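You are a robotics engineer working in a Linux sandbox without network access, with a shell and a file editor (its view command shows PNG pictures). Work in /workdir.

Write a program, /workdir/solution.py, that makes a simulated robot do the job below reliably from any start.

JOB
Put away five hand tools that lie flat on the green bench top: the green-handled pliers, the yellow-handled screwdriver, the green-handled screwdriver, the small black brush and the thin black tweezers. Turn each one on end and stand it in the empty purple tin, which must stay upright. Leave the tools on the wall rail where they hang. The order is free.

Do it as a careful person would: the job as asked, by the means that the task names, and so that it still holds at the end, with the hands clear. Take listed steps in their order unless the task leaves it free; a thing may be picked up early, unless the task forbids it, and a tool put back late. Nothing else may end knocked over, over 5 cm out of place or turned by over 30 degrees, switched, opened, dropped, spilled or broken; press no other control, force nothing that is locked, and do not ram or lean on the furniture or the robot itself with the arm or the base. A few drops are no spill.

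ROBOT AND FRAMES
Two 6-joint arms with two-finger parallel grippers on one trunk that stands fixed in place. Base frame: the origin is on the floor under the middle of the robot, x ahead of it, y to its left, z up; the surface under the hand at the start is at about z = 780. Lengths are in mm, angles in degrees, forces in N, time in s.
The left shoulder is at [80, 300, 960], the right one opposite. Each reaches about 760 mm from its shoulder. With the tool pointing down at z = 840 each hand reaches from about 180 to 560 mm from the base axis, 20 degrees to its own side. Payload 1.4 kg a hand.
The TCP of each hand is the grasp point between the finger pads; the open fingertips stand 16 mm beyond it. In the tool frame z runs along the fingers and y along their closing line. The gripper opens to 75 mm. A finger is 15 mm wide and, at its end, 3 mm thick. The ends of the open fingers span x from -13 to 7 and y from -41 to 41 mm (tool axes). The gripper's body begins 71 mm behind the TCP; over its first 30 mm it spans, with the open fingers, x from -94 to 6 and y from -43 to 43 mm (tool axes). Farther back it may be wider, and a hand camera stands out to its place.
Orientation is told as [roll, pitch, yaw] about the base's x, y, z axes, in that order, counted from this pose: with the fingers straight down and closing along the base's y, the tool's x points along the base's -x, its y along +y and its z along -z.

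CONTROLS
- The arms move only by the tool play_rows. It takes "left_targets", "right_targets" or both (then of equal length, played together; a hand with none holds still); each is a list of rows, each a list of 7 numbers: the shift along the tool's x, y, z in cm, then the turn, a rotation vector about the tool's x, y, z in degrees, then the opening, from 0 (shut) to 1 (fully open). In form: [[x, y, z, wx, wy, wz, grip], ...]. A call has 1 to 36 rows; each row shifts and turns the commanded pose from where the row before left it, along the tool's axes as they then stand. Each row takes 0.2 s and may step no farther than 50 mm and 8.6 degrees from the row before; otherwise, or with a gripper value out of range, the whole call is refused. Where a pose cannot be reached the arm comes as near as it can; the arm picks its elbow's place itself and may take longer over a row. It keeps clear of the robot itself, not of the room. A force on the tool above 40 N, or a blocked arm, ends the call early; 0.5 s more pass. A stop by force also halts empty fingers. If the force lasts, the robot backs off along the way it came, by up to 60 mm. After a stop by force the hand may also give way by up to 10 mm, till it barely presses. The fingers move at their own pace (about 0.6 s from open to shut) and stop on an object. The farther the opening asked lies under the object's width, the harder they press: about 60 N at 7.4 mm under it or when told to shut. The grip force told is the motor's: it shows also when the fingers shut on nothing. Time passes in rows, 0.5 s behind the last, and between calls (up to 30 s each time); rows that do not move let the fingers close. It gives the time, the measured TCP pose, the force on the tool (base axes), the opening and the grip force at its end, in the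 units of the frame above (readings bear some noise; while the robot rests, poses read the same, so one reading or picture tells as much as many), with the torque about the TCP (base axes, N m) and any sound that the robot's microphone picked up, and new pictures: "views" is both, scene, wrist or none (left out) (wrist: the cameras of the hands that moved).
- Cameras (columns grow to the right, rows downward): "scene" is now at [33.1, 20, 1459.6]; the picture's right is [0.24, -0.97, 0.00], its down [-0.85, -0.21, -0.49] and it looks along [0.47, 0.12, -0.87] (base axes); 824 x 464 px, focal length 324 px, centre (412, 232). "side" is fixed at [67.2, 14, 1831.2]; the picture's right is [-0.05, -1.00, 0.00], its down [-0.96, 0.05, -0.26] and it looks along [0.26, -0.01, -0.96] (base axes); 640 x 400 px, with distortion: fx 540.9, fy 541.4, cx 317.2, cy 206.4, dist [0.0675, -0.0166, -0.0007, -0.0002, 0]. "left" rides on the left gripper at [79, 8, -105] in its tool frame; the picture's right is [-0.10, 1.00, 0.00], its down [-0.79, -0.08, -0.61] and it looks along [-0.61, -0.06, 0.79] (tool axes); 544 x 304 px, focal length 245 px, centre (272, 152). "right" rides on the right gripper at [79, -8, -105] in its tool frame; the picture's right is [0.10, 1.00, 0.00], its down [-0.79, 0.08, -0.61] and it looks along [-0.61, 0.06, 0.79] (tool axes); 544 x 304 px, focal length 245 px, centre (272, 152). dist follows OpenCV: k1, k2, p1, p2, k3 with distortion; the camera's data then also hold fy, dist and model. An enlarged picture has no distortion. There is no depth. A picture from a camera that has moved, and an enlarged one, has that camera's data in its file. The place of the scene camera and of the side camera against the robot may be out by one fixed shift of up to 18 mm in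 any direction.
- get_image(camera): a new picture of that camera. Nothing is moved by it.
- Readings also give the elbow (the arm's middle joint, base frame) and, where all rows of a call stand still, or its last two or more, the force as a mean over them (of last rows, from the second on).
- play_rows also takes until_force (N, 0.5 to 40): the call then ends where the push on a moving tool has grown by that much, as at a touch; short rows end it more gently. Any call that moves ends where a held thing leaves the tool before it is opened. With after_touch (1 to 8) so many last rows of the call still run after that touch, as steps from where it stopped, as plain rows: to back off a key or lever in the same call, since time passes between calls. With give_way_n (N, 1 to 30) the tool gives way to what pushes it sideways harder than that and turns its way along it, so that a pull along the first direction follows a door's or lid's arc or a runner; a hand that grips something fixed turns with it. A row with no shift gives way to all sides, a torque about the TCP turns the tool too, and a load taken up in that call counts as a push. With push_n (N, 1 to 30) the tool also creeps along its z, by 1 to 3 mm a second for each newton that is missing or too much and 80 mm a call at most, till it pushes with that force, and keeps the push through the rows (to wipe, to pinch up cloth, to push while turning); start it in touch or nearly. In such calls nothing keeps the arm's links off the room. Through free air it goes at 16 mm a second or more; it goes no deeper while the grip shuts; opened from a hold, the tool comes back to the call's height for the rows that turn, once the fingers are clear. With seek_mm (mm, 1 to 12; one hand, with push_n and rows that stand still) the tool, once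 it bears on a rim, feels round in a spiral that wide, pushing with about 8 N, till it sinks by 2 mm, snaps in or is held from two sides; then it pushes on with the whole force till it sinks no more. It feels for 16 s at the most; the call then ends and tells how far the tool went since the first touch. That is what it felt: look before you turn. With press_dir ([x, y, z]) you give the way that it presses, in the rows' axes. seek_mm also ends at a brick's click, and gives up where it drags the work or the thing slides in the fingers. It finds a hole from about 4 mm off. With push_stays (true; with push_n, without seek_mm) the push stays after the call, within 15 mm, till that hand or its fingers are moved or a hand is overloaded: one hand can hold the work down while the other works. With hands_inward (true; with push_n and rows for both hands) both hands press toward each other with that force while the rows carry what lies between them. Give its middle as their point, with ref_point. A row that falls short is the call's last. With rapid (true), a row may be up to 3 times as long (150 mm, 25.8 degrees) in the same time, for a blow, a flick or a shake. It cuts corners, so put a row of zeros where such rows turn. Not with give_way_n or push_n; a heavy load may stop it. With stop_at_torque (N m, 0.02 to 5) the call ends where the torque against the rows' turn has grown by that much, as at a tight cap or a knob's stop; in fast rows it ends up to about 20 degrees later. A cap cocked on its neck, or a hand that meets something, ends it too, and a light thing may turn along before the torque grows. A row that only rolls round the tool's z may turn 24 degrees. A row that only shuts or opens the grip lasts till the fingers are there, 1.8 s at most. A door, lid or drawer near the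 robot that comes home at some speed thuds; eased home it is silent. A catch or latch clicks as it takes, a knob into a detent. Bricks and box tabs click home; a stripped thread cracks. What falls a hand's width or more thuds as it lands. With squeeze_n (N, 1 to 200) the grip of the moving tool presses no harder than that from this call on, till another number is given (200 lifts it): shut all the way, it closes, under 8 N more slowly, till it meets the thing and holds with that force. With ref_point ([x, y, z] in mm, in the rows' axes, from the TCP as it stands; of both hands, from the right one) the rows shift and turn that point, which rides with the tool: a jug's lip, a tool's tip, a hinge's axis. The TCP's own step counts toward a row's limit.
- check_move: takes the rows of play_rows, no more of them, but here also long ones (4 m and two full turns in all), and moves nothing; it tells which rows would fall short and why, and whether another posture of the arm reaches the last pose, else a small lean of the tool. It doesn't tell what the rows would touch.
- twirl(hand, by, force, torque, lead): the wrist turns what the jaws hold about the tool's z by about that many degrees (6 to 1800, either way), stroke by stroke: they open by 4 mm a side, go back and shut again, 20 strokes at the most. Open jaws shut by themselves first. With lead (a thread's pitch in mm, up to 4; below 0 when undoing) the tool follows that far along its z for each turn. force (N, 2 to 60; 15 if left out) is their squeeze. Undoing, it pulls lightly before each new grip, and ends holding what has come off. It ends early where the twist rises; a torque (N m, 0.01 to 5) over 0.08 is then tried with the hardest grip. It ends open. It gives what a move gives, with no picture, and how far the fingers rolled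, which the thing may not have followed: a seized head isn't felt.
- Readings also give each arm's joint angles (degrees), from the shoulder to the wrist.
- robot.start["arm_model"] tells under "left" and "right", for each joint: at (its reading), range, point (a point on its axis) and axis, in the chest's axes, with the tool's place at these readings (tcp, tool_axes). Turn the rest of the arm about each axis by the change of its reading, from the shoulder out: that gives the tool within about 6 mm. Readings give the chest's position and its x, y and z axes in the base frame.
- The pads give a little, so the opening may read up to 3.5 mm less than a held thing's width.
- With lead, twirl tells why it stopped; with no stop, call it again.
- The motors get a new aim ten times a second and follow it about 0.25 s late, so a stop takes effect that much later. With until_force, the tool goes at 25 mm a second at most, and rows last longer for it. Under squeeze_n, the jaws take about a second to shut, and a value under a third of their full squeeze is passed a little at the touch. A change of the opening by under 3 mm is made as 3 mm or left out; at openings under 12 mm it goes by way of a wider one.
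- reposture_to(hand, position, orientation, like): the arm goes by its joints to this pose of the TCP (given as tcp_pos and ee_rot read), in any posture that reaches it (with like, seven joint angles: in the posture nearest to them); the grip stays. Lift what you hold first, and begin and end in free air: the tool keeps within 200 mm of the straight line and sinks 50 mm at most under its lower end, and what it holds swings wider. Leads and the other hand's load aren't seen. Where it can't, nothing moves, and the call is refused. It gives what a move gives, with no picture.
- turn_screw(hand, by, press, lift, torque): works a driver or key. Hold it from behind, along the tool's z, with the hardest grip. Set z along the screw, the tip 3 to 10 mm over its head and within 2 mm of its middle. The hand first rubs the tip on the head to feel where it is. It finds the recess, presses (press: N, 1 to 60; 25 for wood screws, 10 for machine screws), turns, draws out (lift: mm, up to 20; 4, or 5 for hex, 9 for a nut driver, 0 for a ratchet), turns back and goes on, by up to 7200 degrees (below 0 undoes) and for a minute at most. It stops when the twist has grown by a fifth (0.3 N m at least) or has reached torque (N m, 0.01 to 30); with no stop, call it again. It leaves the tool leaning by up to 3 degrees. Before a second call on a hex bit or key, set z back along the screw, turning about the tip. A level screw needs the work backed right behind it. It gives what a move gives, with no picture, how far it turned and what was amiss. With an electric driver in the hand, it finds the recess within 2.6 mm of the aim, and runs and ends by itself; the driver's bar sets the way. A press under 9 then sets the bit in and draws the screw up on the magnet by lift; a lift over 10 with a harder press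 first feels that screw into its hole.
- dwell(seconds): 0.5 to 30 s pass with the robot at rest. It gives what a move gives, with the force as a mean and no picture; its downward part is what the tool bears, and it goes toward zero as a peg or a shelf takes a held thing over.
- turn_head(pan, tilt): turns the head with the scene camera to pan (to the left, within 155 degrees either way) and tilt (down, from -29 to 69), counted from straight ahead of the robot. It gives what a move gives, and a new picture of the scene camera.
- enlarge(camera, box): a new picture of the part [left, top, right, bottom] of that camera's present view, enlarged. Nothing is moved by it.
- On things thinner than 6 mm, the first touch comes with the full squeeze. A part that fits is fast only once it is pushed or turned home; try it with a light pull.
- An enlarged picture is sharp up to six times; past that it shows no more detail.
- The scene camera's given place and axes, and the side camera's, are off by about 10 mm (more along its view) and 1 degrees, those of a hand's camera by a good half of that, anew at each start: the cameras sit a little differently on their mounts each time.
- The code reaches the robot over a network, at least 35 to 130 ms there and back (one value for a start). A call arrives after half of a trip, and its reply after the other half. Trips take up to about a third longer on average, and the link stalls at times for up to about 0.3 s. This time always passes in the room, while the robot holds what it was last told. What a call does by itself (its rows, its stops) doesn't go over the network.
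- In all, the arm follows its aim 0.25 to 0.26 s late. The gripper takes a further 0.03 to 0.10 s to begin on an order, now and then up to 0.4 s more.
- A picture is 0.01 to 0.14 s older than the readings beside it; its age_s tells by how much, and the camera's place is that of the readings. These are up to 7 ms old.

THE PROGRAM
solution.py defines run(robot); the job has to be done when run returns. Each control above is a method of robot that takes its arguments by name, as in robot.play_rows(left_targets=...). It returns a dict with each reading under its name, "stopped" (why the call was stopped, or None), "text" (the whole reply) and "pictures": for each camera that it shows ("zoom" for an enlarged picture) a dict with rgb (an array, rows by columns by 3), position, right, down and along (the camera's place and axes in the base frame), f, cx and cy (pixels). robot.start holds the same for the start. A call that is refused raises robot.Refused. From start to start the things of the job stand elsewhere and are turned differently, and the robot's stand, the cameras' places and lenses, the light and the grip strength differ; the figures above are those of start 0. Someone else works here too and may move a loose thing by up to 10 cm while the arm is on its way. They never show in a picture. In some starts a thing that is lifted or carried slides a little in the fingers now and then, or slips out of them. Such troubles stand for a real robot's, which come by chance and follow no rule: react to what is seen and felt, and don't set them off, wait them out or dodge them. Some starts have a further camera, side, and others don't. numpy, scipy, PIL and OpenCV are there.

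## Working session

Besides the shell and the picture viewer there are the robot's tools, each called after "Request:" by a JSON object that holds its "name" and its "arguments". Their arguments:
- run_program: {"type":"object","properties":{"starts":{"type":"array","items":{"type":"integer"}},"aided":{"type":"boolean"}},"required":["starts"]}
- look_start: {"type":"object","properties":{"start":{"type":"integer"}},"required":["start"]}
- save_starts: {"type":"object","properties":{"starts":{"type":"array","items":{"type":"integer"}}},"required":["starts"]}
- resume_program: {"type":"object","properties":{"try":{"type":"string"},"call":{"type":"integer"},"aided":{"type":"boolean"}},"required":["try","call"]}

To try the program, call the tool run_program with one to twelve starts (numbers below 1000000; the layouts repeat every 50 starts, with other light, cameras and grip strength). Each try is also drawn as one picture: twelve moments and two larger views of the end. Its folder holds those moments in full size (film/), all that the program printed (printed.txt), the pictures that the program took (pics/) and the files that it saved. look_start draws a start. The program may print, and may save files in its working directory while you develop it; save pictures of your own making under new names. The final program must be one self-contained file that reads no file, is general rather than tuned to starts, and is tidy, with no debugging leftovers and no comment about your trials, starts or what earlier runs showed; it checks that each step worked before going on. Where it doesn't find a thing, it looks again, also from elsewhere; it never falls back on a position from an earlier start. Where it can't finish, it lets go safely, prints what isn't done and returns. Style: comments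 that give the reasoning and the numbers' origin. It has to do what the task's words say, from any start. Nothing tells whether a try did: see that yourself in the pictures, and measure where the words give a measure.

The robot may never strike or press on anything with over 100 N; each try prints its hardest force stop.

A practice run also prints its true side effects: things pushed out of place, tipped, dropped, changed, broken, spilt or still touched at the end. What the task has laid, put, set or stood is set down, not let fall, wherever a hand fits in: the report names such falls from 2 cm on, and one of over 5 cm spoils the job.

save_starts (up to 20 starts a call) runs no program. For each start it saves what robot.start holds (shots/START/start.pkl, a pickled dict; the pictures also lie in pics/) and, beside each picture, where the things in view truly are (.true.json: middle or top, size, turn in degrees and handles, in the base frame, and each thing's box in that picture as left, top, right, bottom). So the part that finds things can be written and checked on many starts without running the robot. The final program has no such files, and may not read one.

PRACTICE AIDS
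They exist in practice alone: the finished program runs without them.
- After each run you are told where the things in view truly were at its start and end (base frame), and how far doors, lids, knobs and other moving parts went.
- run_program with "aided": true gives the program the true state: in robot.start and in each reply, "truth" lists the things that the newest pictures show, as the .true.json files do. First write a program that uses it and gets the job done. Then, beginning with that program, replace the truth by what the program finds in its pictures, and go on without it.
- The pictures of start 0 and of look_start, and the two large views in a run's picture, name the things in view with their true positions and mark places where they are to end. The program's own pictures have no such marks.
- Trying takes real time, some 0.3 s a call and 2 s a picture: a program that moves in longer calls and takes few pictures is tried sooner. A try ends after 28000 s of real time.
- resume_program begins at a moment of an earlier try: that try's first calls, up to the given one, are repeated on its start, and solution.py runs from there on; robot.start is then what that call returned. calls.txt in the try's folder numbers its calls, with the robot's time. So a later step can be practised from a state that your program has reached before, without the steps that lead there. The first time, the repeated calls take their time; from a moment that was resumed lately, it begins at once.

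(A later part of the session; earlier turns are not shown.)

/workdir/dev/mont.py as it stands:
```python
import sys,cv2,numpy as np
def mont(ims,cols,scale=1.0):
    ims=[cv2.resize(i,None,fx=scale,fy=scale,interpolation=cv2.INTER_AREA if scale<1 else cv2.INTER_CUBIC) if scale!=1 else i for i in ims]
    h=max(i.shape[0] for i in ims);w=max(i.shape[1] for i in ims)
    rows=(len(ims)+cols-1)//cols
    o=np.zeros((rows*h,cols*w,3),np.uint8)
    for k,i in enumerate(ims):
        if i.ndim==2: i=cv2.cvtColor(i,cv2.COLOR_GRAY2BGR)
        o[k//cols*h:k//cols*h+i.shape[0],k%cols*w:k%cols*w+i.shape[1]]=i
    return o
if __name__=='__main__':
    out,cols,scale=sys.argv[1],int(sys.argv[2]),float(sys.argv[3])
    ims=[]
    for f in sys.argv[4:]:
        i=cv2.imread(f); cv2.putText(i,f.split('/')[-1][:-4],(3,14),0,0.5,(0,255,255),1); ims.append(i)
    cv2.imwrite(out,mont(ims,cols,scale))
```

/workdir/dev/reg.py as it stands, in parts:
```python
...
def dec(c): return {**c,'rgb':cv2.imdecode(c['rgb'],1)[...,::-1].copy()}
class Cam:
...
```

Request:
{"name": "run_program", "arguments": {"starts": [0,4,5,7,8,15], "aided": true}}

```text
start 0: the program ran to its end; ended at 112 s after 68 calls; force stops 0; side effects: none; picture: runs/005_start0/film.png
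truly, at the start (base frame, mm): flat pliers middle [392.0, -237.0, 785.0], turned -180.0 degrees; tool tin middle [441.0, -70.0, 837.0], turned -137.0 degrees; anti-static brush middle [295.0, -48.0, 786.0], turned 94.0 degrees; cross-head screwdriver middle [350.0, -74.0, 789.0], turned -180.0 degrees; cross-head screwdriver middle [330.0, -254.0, 789.0], turned -180.0 degrees; tweezers middle [537.0, 221.0, 784.0], turned -45.0 degrees; supply board middle [330.0, 300.0, 789.0], turned -100.0 degrees; splicer battery middle [480.0, 350.0, 826.0], turned -90.0 degrees; flat pliers moving half middle [363.0, -248.0, 785.0], turned to 0.0 degrees (shut 0.0, open 25.0); hot air hose middle [472.0, -360.0, 795.0]; foam swab middle [414.0, 198.0, 784.0], turned -80.0 degrees; label tape middle [530.0, -320.0, 789.0], turned 180.0 degrees; tweezers sprung leg middle [541.0, 225.0, 784.0], turned to -0.0 degrees (shut 0.0, open 4.0); hot air wand middle [585.0, -202.0, 834.0], turned 20.0 degrees; cooling fan module middle [380.0, 475.0, 794.0], turned -150.0 degrees; cooling fan rotor middle [390.0, 480.0, 796.0], turned to -0.0 degrees (shut 0.0, open 360.0)
truly, at the end (base frame, mm): flat pliers middle [392.0, -237.0, 785.0], turned -180.0 degrees; tool tin middle [441.0, -70.0, 837.0], turned -137.0 degrees; anti-static brush middle [295.0, -48.0, 786.0], turned 94.0 degrees; cross-head screwdriver middle [350.0, -74.0, 789.0], turned -180.0 degrees; cross-head screwdriver middle [330.0, -254.0, 789.0], turned -180.0 degrees; tweezers middle [537.0, 221.0, 784.0], turned -45.0 degrees; microscope power key middle [550.0, 591.0, 1009.0], slid to -0.0 (shut 0.0, open 3.0); spare driver chuck middle [261.0, -545.0, 808.0], turned to -0.0 degrees (shut 0.0, open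 360.0); spare driver trigger middle [335.0, -596.0, 808.0], slid to -0.0 (shut 0.0, open 6.0); spare cordless driver middle [348.0, -606.0, 808.0], turned 177.0 degrees; spare driver direction slider middle [395.0, -521.0, 808.0], slid to 0.0 (shut 0.0, open 14.0); black test probe middle [280.0, 604.0, 785.0], turned -90.0 degrees; red test probe middle [250.0, 604.0, 785.0], turned -90.0 degrees; cooling fan rotor middle [390.0, 480.0, 796.0], turned to -0.0 degrees (shut 0.0, open 360.0); cooling fan module middle [380.0, 475.0, 794.0], turned -150.0 degrees; rubber foot middle [250.0, -735.0, 789.0], turned -80.0 degrees
truly, parts that move: flat pliers moving half turns from 0 (shut) to 25 (open) degrees: 0 at the start, 0 to 0 on the way, 0 at the end; tweezers sprung leg turns from 0 (shut) to 4 (open) degrees: -0 at the start, -0 to -0 on the way, -0 at the end; cooling fan rotor turns from 0 (shut) to 360 (open) degrees: -0 at the start, -0 to -0 on the way, -0 at the end; spare driver direction slider slides from 0 (shut) to 14 (open) mm: 0 at the start, 0 to 0 on the way, 0 at the end; hot air station heat dial turns from 0 (shut) to 120 (open) degrees: 0 at the start, 0 to 0 on the way, 0 at the end; hot air station air dial turns from 0 (shut) to 90 (open) degrees: 0 at the start, 0 to 0 on the way, 0 at the end; spare driver chuck turns from 0 (shut) to 360 (open) degrees: -0 at the start, -0 to -0 on the way, -0 at the end; microscope power key slides from 0 (shut) to 3 (open) mm: -0 at the start, -0 to -0 on the way, -0 at the end
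.8 -0.2] z 835.9 [ 0.   0.  -0.1 -0.1  0.   0. ] [0.8, 0.6, -2.1] None 56.0
[ 0.  0. -3.] {} -> [ 1.9 -1.1 -0.6] z 835.3 [ 0.   0.   0.1 -0.6  0.   0. ] [0.8, -0.8, -0.8] None 56.7
[ 0.  0. -3.] {} -> [ 1.  -1.2 -1.2] z 834.1 [ 0.1  0.   0.1 -0.7  0.   0. ] [2.4, 0.0, 1.1] None 57.5
[ 0.  0. -3.] {} -> [ 1.3  0.2 -1.1] z 833.0 [-0.1  0.   0.3 -0.6  0.   0. ] [2.4, -1.8, 1.0] None 58.2
[0. 0. 0.] {'views': 'wrist'} -> [-1.3 -0.4 -0.9] z 832.1 [0.1 0.  0.2 0.  0.1 0.3] [-0.7, 0.6, 1.5] None 60.0
[  0.   0. -25.] {'until_force': 3} -> [-0.1  0.5 -1.9] z 830.2 [ 0.   0.3  0.  -0.1  0.   0. ] [0.1, 0.0, -0.8] stopped in row 2 (left hand): the force on the tool changed by as much as was asked; the commanded pose now lies on the row's line, as far along as the tool got 61.0
[  0.   0. -25.] {'until_force': 5} -> [  1.5  -1.1 -19.2] z 811.0 [ 0.   1.8  2.  -4.5  0.   0. ] [0.2, -0.2, 2.2] None 62.5
[  0.   0. -25.] {'until_force': 7} -> [ -0.7   0.8 -13.9] z 797.1 [-0.1  1.7  0.9 -2.4  0.   0. ] [-0.7, -1.1, 0.7] stopped in row 5 (left hand): the force on the tool changed by as much as was asked; the commanded pose now lies on the row's line, as far along as the tool got 64.5
[0. 0. 0.] {'views': 'wrist'} -> [ 0.1 -0.1 -0.1] z 797.0 [0. 0. 0. 0. 0. 0.] [-0.3, -0.7, 1.8] None 65.6
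[ 0.  0. -3.] {} -> [ 1.6 -0.6 -0.4] z 796.6 [ 0.   0.1  0.1 -0.5  0.   0. ] [1.6, -0.9, 3.1] None 66.4
[ 0.  0. -3.] {} -> [ 0.  -0.2  0. ] z 796.6 [0. 0. 0. 0. 0. 0.] [0.5, -1.0, 2.9] None 67.1
[ 0.  0. -3.] {} -> [ 0.   0.  -0.2] z 796.4 [0. 0. 0. 0. 0. 0.] [-0.1, -0.1, 4.8] None 67.9
[ 0.  0. -3.] {} -> [ 0.1  0.2 -0.2] z 796.2 [-0.1  0.   0.   0.   0.   0. ] [0.0, -0.4, 6.4] None 68.6
[0. 0. 4.] {} -> [-0.2 -0.2  0.3] z 796.5 [0.1 0.  0.  0.  0.  0. ] [-0.4, 0.0, 4.3] None 69.4
[0. 0. 4.] {} -> [-0.1 -0.1  0.2] z 796.7 [ 0.  -0.1 -0.1  0.   0.   0.1] [0.2, -0.1, 1.8] None 70.2
[0. 0. 4.] {} -> [-0.1  0.1  0.2] z 796.9 [ 0.   0.   0.   0.1  0.  -0.1] [1.2, -0.4, 0.4] None 70.9
[0. 0. 4.] {} -> [-1.2  1.3  0.2] z 797.1 [0.  0.  0.  0.5 0.  0. ] [0.4, -0.5, -0.5] None 71.8
[0. 0. 4.] {} -> [-2.9  1.   1.2] z 798.3 [ 0.1 -0.1  0.   0.8  0.   0. ] [-0.8, -0.4, -3.5] None 72.5
[0. 0. 4.] {} -> [ 0.2 -0.3  4.3] z 802.6 [ 0.  -0.4 -0.3  0.7  0.   0. ] [0.7, 0.1, -3.6] None 73.3
[0. 0. 4.] {} -> [0.  0.6 3.2] z 805.8 [-0.1 -0.5 -0.1  0.6  0.   0. ] [-0.5, -0.5, -2.0] None 74.1
[  0.   0. 150.] {} -> [  1.4   0.  150.2] z 956.0 [ -0.1  -9.2 -22.   31.3   0.   -0.2] [0.1, -0.1, -1.8] None 75.6

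start 4: the program ran to its end; ended at 74 s after 26 calls; force stops 0; side effects: none; picture: runs/005_start4/film.png
truly, at the start (base frame, mm): flat pliers middle [392.0, -287.0, 785.0], turned -180.0 degrees; tool tin middle [433.0, -118.0, 837.0], turned -48.0 degrees; anti-static brush middle [251.0, -27.0, 786.0], turned 116.0 degrees; cross-head screwdriver middle [350.0, -124.0, 789.0], turned -180.0 degrees; cross-head screwdriver middle [330.0, -304.0, 789.0], turned -180.0 degrees; tweezers middle [573.0, 222.0, 784.0], turned -18.0 degrees; splicer battery middle [480.0, 300.0, 826.0], turned -90.0 degrees; flat pliers moving half middle [363.0, -298.0, 785.0], turned to 0.0 degrees (shut 0.0, open 25.0); supply board middle [330.0, 250.0, 789.0], turned -100.0 degrees; cooling fan module middle [380.0, 425.0, 794.0], turned -150.0 degrees; cooling fan rotor middle [390.0, 430.0, 796.0], turned to -0.0 degrees (shut 0.0, open 360.0); hot air hose middle [472.0, -410.0, 795.0]; label tape middle [530.0, -370.0, 789.0], turned 180.0 degrees; hot air wand middle [585.0, -252.0, 834.0], turned 20.0 degrees; foam swab middle [414.0, 148.0, 784.0], turned -80.0 degrees; wand stand middle [578.0, -254.0, 812.0], turned 20.0 degrees
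truly, at the end (base frame, mm): flat pliers middle [392.0, -287.0, 785.0], turned -180.0 degrees; tool tin middle [433.0, -118.0, 837.0], turned -48.0 degrees; anti-static brush middle [251.0, -27.0, 786.0], turned 116.0 degrees; cross-head screwdriver middle [350.0, -124.0, 789.0], turned -180.0 degrees; cross-head screwdriver middle [330.0, -304.0, 789.0], turned -180.0 degrees; tweezers middle [573.0, 222.0, 784.0], turned -18.0 degrees; spare driver chuck middle [261.0, -595.0, 808.0], turned to -0.0 degrees (shut 0.0, open 360.0); spare driver trigger middle [335.0, -646.0, 808.0], slid to -0.0 (shut 0.0, open 6.0); black test probe middle [280.0, 554.0, 785.0], turned -90.0 degrees; spare cordless driver middle [348.0, -656.0, 808.0], turned 177.0 degrees; spare driver direction slider middle [395.0, -571.0, 808.0], slid to 0.0 (shut 0.0, open 14.0); red test probe middle [250.0, 554.0, 785.0], turned -90.0 degrees; cooling fan rotor middle [390.0, 430.0, 796.0], turned to -0.0 degrees (shut 0.0, open 360.0); cooling fan module middle [380.0, 425.0, 794.0], turned -150.0 degrees; open splicer chassis middle [420.0, 710.0, 813.0], turned -82.0 degrees; digital microscope middle [603.0, 513.0, 923.0], turned -118.0 degrees
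truly, parts that move: flat pliers moving half turns from 0 (shut) to 25 (open) degrees: 0 at the start, 0 to 0 on the way, 0 at the end; cooling fan rotor turns from 0 (shut) to 360 (open) degrees: -0 at the start, -0 to -0 on the way, -0 at the end; hot air station power switch turns from -7 (shut) to 7 (open) degrees: -7 at the start, -7 to -7 on the way, -7 at the end; hot air station heat dial turns from 0 (shut) to 120 (open) degrees: 0 at the start, 0 to 0 on the way, 0 at the end; hot air station air dial turns from 0 (shut) to 90 (open) degrees: 0 at the start, 0 to 0 on the way, 0 at the end; microscope focus knob turns from 0 (shut) to 180 (open) degrees: 0 at the start, 0 to 0 on the way, 0 at the end; spare driver chuck turns from 0 (shut) to 360 (open) degrees: -0 at the start, -0 to -0 on the way, -0 at the end; spare driver trigger slides from 0 (shut) to 6 (open) mm: -0 at the start, -0 to -0 on the way, -0 at the end

start 5: the program ran to its end; ended at 73 s after 26 calls; force stops 0; side effects: none; picture: runs/005_start5/film.png
truly, at the start (base frame, mm): flat pliers middle [392.0, -187.0, 785.0], turned -180.0 degrees; tool tin middle [425.0, -24.0, 837.0], turned -10.0 degrees; anti-static brush middle [262.0, 12.0, 786.0], turned -47.0 degrees; cross-head screwdriver middle [350.0, -24.0, 789.0], turned -180.0 degrees; cross-head screwdriver middle [330.0, -204.0, 789.0], turned -180.0 degrees; tweezers middle [548.0, 326.0, 784.0], turned -72.0 degrees; hot air hose middle [472.0, -310.0, 795.0]; foam swab middle [414.0, 248.0, 784.0], turned -80.0 degrees; supply board middle [330.0, 350.0, 789.0], turned -100.0 degrees; splicer battery middle [480.0, 400.0, 826.0], turned -90.0 degrees; flat pliers moving half middle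 [363.0, -198.0, 785.0], turned to 0.0 degrees (shut 0.0, open 25.0); label tape middle [530.0, -270.0, 789.0], turned 180.0 degrees; spare driver direction slider middle [395.0, -471.0, 808.0], slid to 0.0 (shut 0.0, open 14.0); tweezers sprung leg middle [554.0, 328.0, 784.0], turned to -0.0 degrees (shut 0.0, open 4.0); suspect fuse middle [271.0, 185.0, 785.0], turned -70.0 degrees; stepper motor middle [543.0, 188.0, 794.0], turned -160.0 degrees
truly, at the end (base frame, mm): flat pliers middle [392.0, -187.0, 785.0], turned -180.0 degrees; tool tin middle [425.0, -24.0, 837.0], turned -10.0 degrees; anti-static brush middle [262.0, 12.0, 786.0], turned -47.0 degrees; cross-head screwdriver middle [350.0, -24.0, 789.0], turned -180.0 degrees; cross-head screwdriver middle [330.0, -204.0, 789.0], turned -180.0 degrees; tweezers middle [548.0, 326.0, 784.0], turned -72.0 degrees; microscope power key middle [550.0, 641.0, 1009.0], slid to -0.0 (shut 0.0, open 3.0); spare driver trigger middle [335.0, -546.0, 808.0], slid to -0.0 (shut 0.0, open 6.0); spare driver chuck middle [261.0, -495.0, 808.0], turned to -0.0 degrees (shut 0.0, open 360.0); spare cordless driver middle [348.0, -556.0, 808.0], turned 177.0 degrees; black test probe middle [280.0, 654.0, 785.0], turned -90.0 degrees; cooling fan rotor middle [390.0, 530.0, 796.0], turned to -0.0 degrees (shut 0.0, open 360.0); rubber foot middle [250.0, -685.0, 789.0], turned -80.0 degrees; red test probe middle [250.0, 654.0, 785.0], turned -90.0 degrees; cooling fan module middle [380.0, 525.0, 794.0], turned -150.0 degrees; spare driver direction slider middle [395.0, -471.0, 808.0], slid to 0.0 (shut 0.0, open 14.0)
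truly, parts that move: flat pliers moving half turns from 0 (shut) to 25 (open) degrees: 0 at the start, 0 to 0 on the way, 0 at the end; spare driver direction slider slides from 0 (shut) to 14 (open) mm: 0 at the start, 0 to 0 on the way, 0 at the end; tweezers sprung leg turns from 0 (shut) to 4 (open) degrees: -0 at the start, -0 to -0 on the way, -0 at the end; spare driver chuck turns from 0 (shut) to 360 (open) degrees: -0 at the start, -0 to -0 on the way, -0 at the end; hot air station heat dial turns from 0 (shut) to 120 (open) degrees: 0 at the start, 0 to 0 on the way, 0 at the end; hot air station air dial turns from 0 (shut) to 90 (open) degrees: 0 at the start, 0 to 0 on the way, 0 at the end; microscope power key slides from 0 (shut) to 3 (open) mm: -0 at the start, -0 to -0 on the way, -0 at the end; spare driver trigger slides from 0 (shut) to 6 (open) mm: -0 at the start, -0 to -0 on the way, -0 at the end

start 7: the program ran to its end; ended at 73 s after 26 calls; force stops 0; side effects: none; picture: runs/005_start7/film.png
truly, at the start (base frame, mm): flat pliers middle [492.0, -237.0, 785.0], turned -180.0 degrees; tool tin middle [573.0, 39.0, 837.0], turned -171.0 degrees; anti-static brush middle [354.0, -58.0, 786.0], turned 41.0 degrees; cross-head screwdriver middle [450.0, -74.0, 789.0], turned -180.0 degrees; cross-head screwdriver middle [430.0, -254.0, 789.0], turned -180.0 degrees; tweezers middle [669.0, 266.0, 784.0], turned 107.0 degrees; supply board middle [430.0, 300.0, 789.0], turned -100.0 degrees; flat pliers moving half middle [463.0, -248.0, 785.0], turned to 0.0 degrees (shut 0.0, open 25.0); foam swab middle [514.0, 198.0, 784.0], turned -80.0 degrees; suspect fuse middle [371.0, 135.0, 785.0], turned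 -70.0 degrees; splicer battery middle [580.0, 350.0, 826.0], turned -90.0 degrees; hot air hose middle [572.0, -360.0, 795.0]; cooling fan module middle [480.0, 475.0, 794.0], turned -150.0 degrees; cooling fan rotor middle [490.0, 480.0, 796.0], turned to -0.0 degrees (shut 0.0, open 360.0); label tape middle [630.0, -320.0, 789.0], turned 180.0 degrees; spare driver direction slider middle [495.0, -521.0, 808.0], slid to 0.0 (shut 0.0, open 14.0)
truly, at the end (base frame, mm): flat pliers middle [492.0, -237.0, 785.0], turned -180.0 degrees; tool tin middle [573.0, 39.0, 837.0], turned -171.0 degrees; anti-static brush middle [354.0, -58.0, 786.0], turned 41.0 degrees; cross-head screwdriver middle [450.0, -74.0, 789.0], turned -180.0 degrees; cross-head screwdriver middle [430.0, -254.0, 789.0], turned -180.0 degrees; tweezers middle [669.0, 266.0, 784.0], turned 107.0 degrees; spare driver chuck middle [361.0, -545.0, 808.0], turned to -0.0 degrees (shut 0.0, open 360.0); red test probe middle [350.0, 604.0, 785.0], turned -90.0 degrees; black test probe middle [380.0, 604.0, 785.0], turned -90.0 degrees; spare driver trigger middle [435.0, -596.0, 808.0], slid to -0.0 (shut 0.0, open 6.0); spare cordless driver middle [448.0, -606.0, 808.0], turned 177.0 degrees; rubber foot middle [350.0, -735.0, 789.0], turned -80.0 degrees; spare driver direction slider middle [495.0, -521.0, 808.0], slid to 0.0 (shut 0.0, open 14.0); rubber foot middle [355.0, -761.0, 789.0], turned -80.0 degrees; cooling fan rotor middle [490.0, 480.0, 796.0], turned to -0.0 degrees (shut 0.0, open 360.0); cooling fan module middle [480.0, 475.0, 794.0], turned -150.0 degrees
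truly, parts that move: flat pliers moving half turns from 0 (shut) to 25 (open) degrees: 0 at the start, 0 to 0 on the way, 0 at the end; cooling fan rotor turns from 0 (shut) to 360 (open) degrees: -0 at the start, -0 to -0 on the way, -0 at the end; spare driver direction slider slides from 0 (shut) to 14 (open) mm: 0 at the start, 0 to 0 on the way, 0 at the end; spare driver chuck turns from 0 (shut) to 360 (open) degrees: -0 at the start, -0 to -0 on the way, -0 at the end; spare driver trigger slides from 0 (shut) to 6 (open) mm: -0 at the start, -0 to -0 on the way, -0 at the end; microscope power key slides from 0 (shut) to 3 (open) mm: -0 at the start, -0 to -0 on the way, -0 at the end; tweezers sprung leg turns from 0 (shut) to 4 (open) degrees: -0 at the start, -0 to -0 on the way, -0 at the end; hot air station power switch turns from -7 (shut) to 7 (open) degrees: -7 at the start, -7 to -7 on the way, -7 at the end

start 8: the program ran to its end; ended at 73 s after 26 calls; force stops 0; side effects: none; picture: runs/005_start8/film.png
truly, at the start (base frame, mm): flat pliers middle [442.0, -237.0, 785.0], turned -180.0 degrees; tool tin middle [588.0, 38.0, 837.0], turned -78.0 degrees; anti-static brush middle [465.0, -57.0, 786.0], turned 91.0 degrees; cross-head screwdriver middle [400.0, -74.0, 789.0], turned -180.0 degrees; cross-head screwdriver middle [380.0, -254.0, 789.0], turned -180.0 degrees; tweezers middle [558.0, 264.0, 784.0], turned 5.0 degrees; supply board middle [380.0, 300.0, 789.0], turned -100.0 degrees; flat pliers moving half middle [413.0, -248.0, 785.0], turned to 0.0 degrees (shut 0.0, open 25.0); splicer battery middle [530.0, 350.0, 826.0], turned -90.0 degrees; hot air hose middle [522.0, -360.0, 795.0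]; foam swab middle [464.0, 198.0, 784.0], turned -80.0 degrees; tweezers sprung leg middle [558.0, 270.0, 784.0], turned to -0.0 degrees (shut 0.0, open 4.0); cooling fan module middle [430.0, 475.0, 794.0], turned -150.0 degrees; cooling fan rotor middle [440.0, 480.0, 796.0], turned to -0.0 degrees (shut 0.0, open 360.0); suspect fuse middle [321.0, 135.0, 785.0], turned -70.0 degrees; label tape middle [580.0, -320.0, 789.0], turned 180.0 degrees
truly, at the end (base frame, mm): flat pliers middle [442.0, -237.0, 785.0], turned -180.0 degrees; tool tin middle [588.0, 38.0, 837.0], turned -78.0 degrees; anti-static brush middle [465.0, -57.0, 786.0], turned 91.0 degrees; cross-head screwdriver middle [400.0, -74.0, 789.0], turned -180.0 degrees; cross-head screwdriver middle [380.0, -254.0, 789.0], turned -180.0 degrees; tweezers middle [558.0, 264.0, 784.0], turned 5.0 degrees; spare driver chuck middle [311.0, -545.0, 808.0], turned to -0.0 degrees (shut 0.0, open 360.0); red test probe middle [300.0, 604.0, 785.0], turned -90.0 degrees; spare driver trigger middle [385.0, -596.0, 808.0], slid to -0.0 (shut 0.0, open 6.0); black test probe middle [330.0, 604.0, 785.0], turned -90.0 degrees; spare cordless driver middle [398.0, -606.0, 808.0], turned 177.0 degrees; microscope power key middle [600.0, 591.0, 1009.0], slid to -0.0 (shut 0.0, open 3.0); spare driver direction slider middle [445.0, -521.0, 808.0], slid to 0.0 (shut 0.0, open 14.0); cooling fan rotor middle [440.0, 480.0, 796.0], turned to -0.0 degrees (shut 0.0, open 360.0); cooling fan module middle [430.0, 475.0, 794.0], turned -150.0 degrees; rubber foot middle [300.0, -735.0, 789.0], turned -80.0 degrees
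truly, parts that move: flat pliers moving half turns from 0 (shut) to 25 (open) degrees: 0 at the start, 0 to 0 on the way, 0 at the end; tweezers sprung leg turns from 0 (shut) to 4 (open) degrees: -0 at the start, -0 to -0 on the way, -0 at the end; cooling fan rotor turns from 0 (shut) to 360 (open) degrees: -0 at the start, -0 to -0 on the way, -0 at the end; spare driver direction slider slides from 0 (shut) to 14 (open) mm: 0 at the start, 0 to 0 on the way, 0 at the end; spare driver chuck turns from 0 (shut) to 360 (open) degrees: -0 at the start, -0 to -0 on the way, -0 at the end; hot air station power switch turns from -7 (shut) to 7 (open) degrees: -7 at the start, -7 to -7 on the way, -7 at the end; spare driver trigger slides from 0 (shut) to 6 (open) mm: -0 at the start, -0 to -0 on the way, -0 at the end; microscope power key slides from 0 (shut) to 3 (open) mm: -0 at the start, -0 to -0 on the way, -0 at the end

start 15: the program ran to its end; ended at 74 s after 26 calls; force stops 0; side effects: none; picture: runs/005_start15/film.png
truly, at the start (base frame, mm): flat pliers middle [492.0, -187.0, 785.0], turned -180.0 degrees; tool tin middle [544.0, -5.0, 837.0], turned -10.0 degrees; anti-static brush middle [406.0, 106.0, 786.0], turned 23.0 degrees; cross-head screwdriver middle [450.0, -24.0, 789.0], turned -180.0 degrees; cross-head screwdriver middle [430.0, -204.0, 789.0], turned -180.0 degrees; tweezers middle [616.0, 283.0, 784.0], turned -144.0 degrees; supply board middle [430.0, 350.0, 789.0], turned -100.0 degrees; suspect fuse middle [371.0, 185.0, 785.0], turned -70.0 degrees; flat pliers moving half middle [463.0, -198.0, 785.0], turned to 0.0 degrees (shut 0.0, open 25.0); foam swab middle [514.0, 248.0, 784.0],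 turned -80.0 degrees; hot air hose middle [572.0, -310.0, 795.0]; spare driver direction slider middle [495.0, -471.0, 808.0], slid to 0.0 (shut 0.0, open 14.0); spare driver chuck middle [361.0, -495.0, 808.0], turned to -0.0 degrees (shut 0.0, open 360.0); splicer battery middle [580.0, 400.0, 826.0], turned -90.0 degrees; tweezers sprung leg middle [620.0, 279.0, 784.0], turned to -0.0 degrees (shut 0.0, open 4.0); label tape middle [630.0, -270.0, 789.0], turned 180.0 degrees
truly, at the end (base frame, mm): flat pliers middle [492.0, -187.0, 785.0], turned -180.0 degrees; tool tin middle [544.0, -5.0, 837.0], turned -10.0 degrees; anti-static brush middle [406.0, 106.0, 786.0], turned 23.0 degrees; cross-head screwdriver middle [450.0, -24.0, 789.0], turned -180.0 degrees; cross-head screwdriver middle [430.0, -204.0, 789.0], turned -180.0 degrees; tweezers middle [616.0, 283.0, 784.0], turned -144.0 degrees; spare driver chuck middle [361.0, -495.0, 808.0], turned to -0.0 degrees (shut 0.0, open 360.0); red test probe middle [350.0, 654.0, 785.0], turned -90.0 degrees; spare driver trigger middle [435.0, -546.0, 808.0], slid to -0.0 (shut 0.0, open 6.0); black test probe middle [380.0, 654.0, 785.0], turned -90.0 degrees; rubber foot middle [350.0, -685.0, 789.0], turned -80.0 degrees; rubber foot middle [355.0, -711.0, 789.0], turned -80.0 degrees; spare cordless driver middle [448.0, -556.0, 808.0], turned 177.0 degrees; rubber foot middle [359.0, -736.0, 789.0], turned -80.0 degrees; cooling fan rotor middle [490.0, 530.0, 796.0], turned to -0.0 degrees (shut 0.0, open 360.0); cooling fan module middle [480.0, 525.0, 794.0], turned -150.0 degrees
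truly, parts that move: flat pliers moving half turns from 0 (shut) to 25 (open) degrees: 0 at the start, 0 to 0 on the way, 0 at the end; spare driver direction slider slides from 0 (shut) to 14 (open) mm: 0 at the start, 0 to 0 on the way, 0 at the end; spare driver chuck turns from 0 (shut) to 360 (open) degrees: -0 at the start, -0 to -0 on the way, -0 at the end; tweezers sprung leg turns from 0 (shut) to 4 (open) degrees: -0 at the start, -0 to -0 on the way, -0 at the end; spare driver trigger slides from 0 (shut) to 6 (open) mm: -0 at the start, -0 to -0 on the way, -0 at the end; hot air station power switch turns from -7 (shut) to 7 (open) degrees: -7 at the start, -7 to -7 on the way, -7 at the end; cooling fan rotor turns from 0 (shut) to 360 (open) degrees: -0 at the start, -0 to -0 on the way, -0 at the end; hot air station heat dial turns from 0 (shut) to 120 (open) degrees: 0 at the start, 0 to 0 on the way, 0 at the end
```

```bash
cd /workdir
head -24 runs/005_start0/printed.txt | cut -c1-110
```

```text
[  0.   0. -10.] {} -> [ 1.2 -0.9 -9.1] z 843.8 [ 0.   1.   0.9 -2.   0.   0. ] [-0.4, -0.4, 1.9] None 41.6
[  0.   0. -10.] {} -> [  0.3   0.2 -10.2] z 833.6 [ 0.   0.9  0.9 -1.9  0.   0. ] [2.6, -2.8, 0.8] None 42.4
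[0. 0. 0.] {} -> [-0.5  0.3 -0.5] z 833.1 [0.  0.1 0.1 0.  0.  0. ] [1.1, -0.4, 1.9] None 43.2
[3. 0. 0.] {} -> [-0.2  1.2 -2.5] z 830.6 [-0.2  0.4  0.   0.   0.   0. ] [-3.1, 2.7, 0.6] None 43.9
[3. 0. 0.] {} -> [ 3.6 -0.1 -0.1] z 830.5 [-0.3  0.5 -0.7  0.2  0.  -0.1] [-5.2, 2.8, 0.5] None 44.7
[3. 0. 0.] {} -> [ 2.8 -0.2  1.1] z 831.6 [-0.2  0.3 -0.7  0.2  0.  -0.1] [-5.4, 2.1, 1.6] None 45.4
[-3.  0.  0.] {} -> [-0.2 -0.5  0.2] z 831.8 [ 0.  -0.1  0.   0.   0.   0. ] [0.9, -0.7, 0.6] None 46.2
[-3.  0.  0.] {} -> [-2.7  0.7 -1.8] z 830.0 [ 0.2  0.   0.5 -0.1  0.   0. ] [1.2, -0.7, 0.4] None 46.9
[-3.  0.  0.] {} -> [-4.3  2.5 -3.1] z 826.9 [ 0.1  0.   0.9 -0.2  0.   0.1] [2.7, -1.2, -1.4] None 47.7
[-3.  0.  0.] {} -> [-3.2 -0.9  0. ] z 826.9 [ 0.3 -0.4  0.7 -0.3  0.   0.3] [4.6, -2.4, -0.7] None 48.5
[0. 3. 0.] {} -> [-1.   2.1 -0.1] z 826.8 [-0.1 -0.3  0.5 -0.1  0.  -0.1] [4.3, -2.5, -1.5] None 49.2
[0. 3. 0.] {} -> [-1.1  2.   0.3] z 827.1 [-0.2 -0.4  0.6 -0.3  0.   0. ] [2.4, -3.5, -0.8] None 50.0
[ 0. -3.  0.] {} -> [-0.5 -0.5  0. ] z 827.1 [0.1 0.  0.  0.1 0.  0. ] [-1.1, -0.1, -0.8] None 50.7
[ 0. -3.  0.] {} -> [ 0.7 -2.   0.7] z 827.8 [ 0.2  0.  -0.3  0.   0.   0.1] [-1.1, 0.6, -2.4] None 51.5
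[ 0. -3.  0.] {} -> [ 1.2 -3.6  1.5] z 829.3 [ 0.3  0.  -0.5  0.1  0.   0.3] [-1.8, 2.1, -1.0] None 52.2
[0. 0. 3.] {} -> [ 0.2 -0.2  1.9] z 831.2 [ 0.   0.  -0.4  0.5  0.   0. ] [-1.0, 1.7, -0.9] None 53.0
[0. 0. 3.] {} -> [-0.1  0.4  1.8] z 833.0 [ 0.   0.  -0.4  0.6  0.   0. ] [-1.3, 2.5, -0.4] None 53.7
[0. 0. 3.] {} -> [-1.1  0.   1.7] z 834.7 [ 0.2  0.  -0.3  0.8  0.   0.1] [-0.5, 0.3, -2.1] None 54.5
[0. 0. 3.] {} -> [-0.6  0.6  1.4] z 836.1 [-0.1 -0.1 -0.1  0.4  0.   0. ] [-3.6, 2.8, -2.3] None 55.2
[ 0.  0. -3.] {} -> [ 0.5 -0.8 -0.2] z 835.9 [ 0.   0.  -0.1 -0.1  0.   0. ] [0.8, 0.6, -2.1] None 56.0
[ 0.  0. -3.] {} -> [ 1.9 -1.1 -0.6] z 835.3 [ 0.   0.   0.1 -0.6  0.   0. ] [0.8, -0.8, -0.8] None 56.7
[ 0.  0. -3.] {} -> [ 1.  -1.2 -1.2] z 834.1 [ 0.1  0.   0.1 -0.7  0.   0. ] [2.4, 0.0, 1.1] None 57.5
[ 0.  0. -3.] {} -> [ 1.3  0.2 -1.1] z 833.0 [-0.1  0.   0.3 -0.6  0.   0. ] [2.4, -1.8, 1.0] None 58.2
[0. 0. 0.] {'views': 'wrist'} -> [-1.3 -0.4 -0.9] z 832.1 [0.1 0.  0.2 0.  0.1 0.3] [-0.7, 0.6, 1.5] None 60.0
```

```bash
cd /workdir/dev; cat > col.py <<'E'
from reg import *
np.set_printoptions(suppress=True,precision=2,linewidth=200)
def chroma(rgb):
    l=np.log(cv2.GaussianBlur(rgb,(0,0),0.7).astype(np.float32)+6); return l[...,0]-l[...,1],l[...,2]-l[...,1],l[...,1]
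ims=[]
for s in(0,4,5,7,8,15):
    log=pickle.load(open(f'../runs/005_start{s}/log.pkl','rb'))
    ov=Cam(dec([r for n,kw,r in log if n=='enlarge'][4]['pictures']['zoom']))
    w=[Cam(dec(r['pictures']['right'])) for n,kw,r in log if n=='play_rows' and 'right' in r['pictures']][0]
    row=[]
    for c in(ov,w):
        a,b,l=chroma(c.rgb); k=(a<-0.3)&(b<0)&(b>a); a0,b0,l0=[np.median(v[k]) for v in(a,b,l)]
        print(s,'bench',np.round([a0,b0,np.exp(l0)],2),end=' | ')
        H=np.histogram2d(b.ravel(),a.ravel(),bins=110,range=[[-1.4,0.8],[-1.6,0.6]])[0]
        H=cv2.resize(np.clip(np.log1p(H)*45,0,255).astype(np.uint8),None,fx=2,fy=2); H=cv2.cvtColor(H,cv2.COLOR_GRAY2BGR); cv2.circle(H,(160,140),3,(0,0,255))
        row+=[cv2.resize(c.rgb[...,::-1],(390,220),interpolation=cv2.INTER_AREA),H]
    print(); ims.append(np.hstack(row))
cv2.imwrite('../v/a.png',np.vstack(ims))
E
python3 col.py
```

```text
0 bench [ -0.68  -0.4  130.  ] | 0 bench [ -0.71  -0.34 116.  ] | 
4 bench [ -0.76  -0.32 129.  ] | 4 bench [ -0.74  -0.31 115.  ] | 
5 bench [ -0.76  -0.25 112.  ] | 5 bench [ -0.74  -0.22 131.  ] | 
7 bench [ -0.73  -0.28 138.  ] | 7 bench [ -0.75  -0.27 134.  ] | 
8 bench [ -0.73  -0.33 121.  ] | 8 bench [ -0.73  -0.31 123.  ] | 
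15 bench [ -0.78  -0.25 136.  ] | 15 bench [ -0.73  -0.29 122.  ] | 
```

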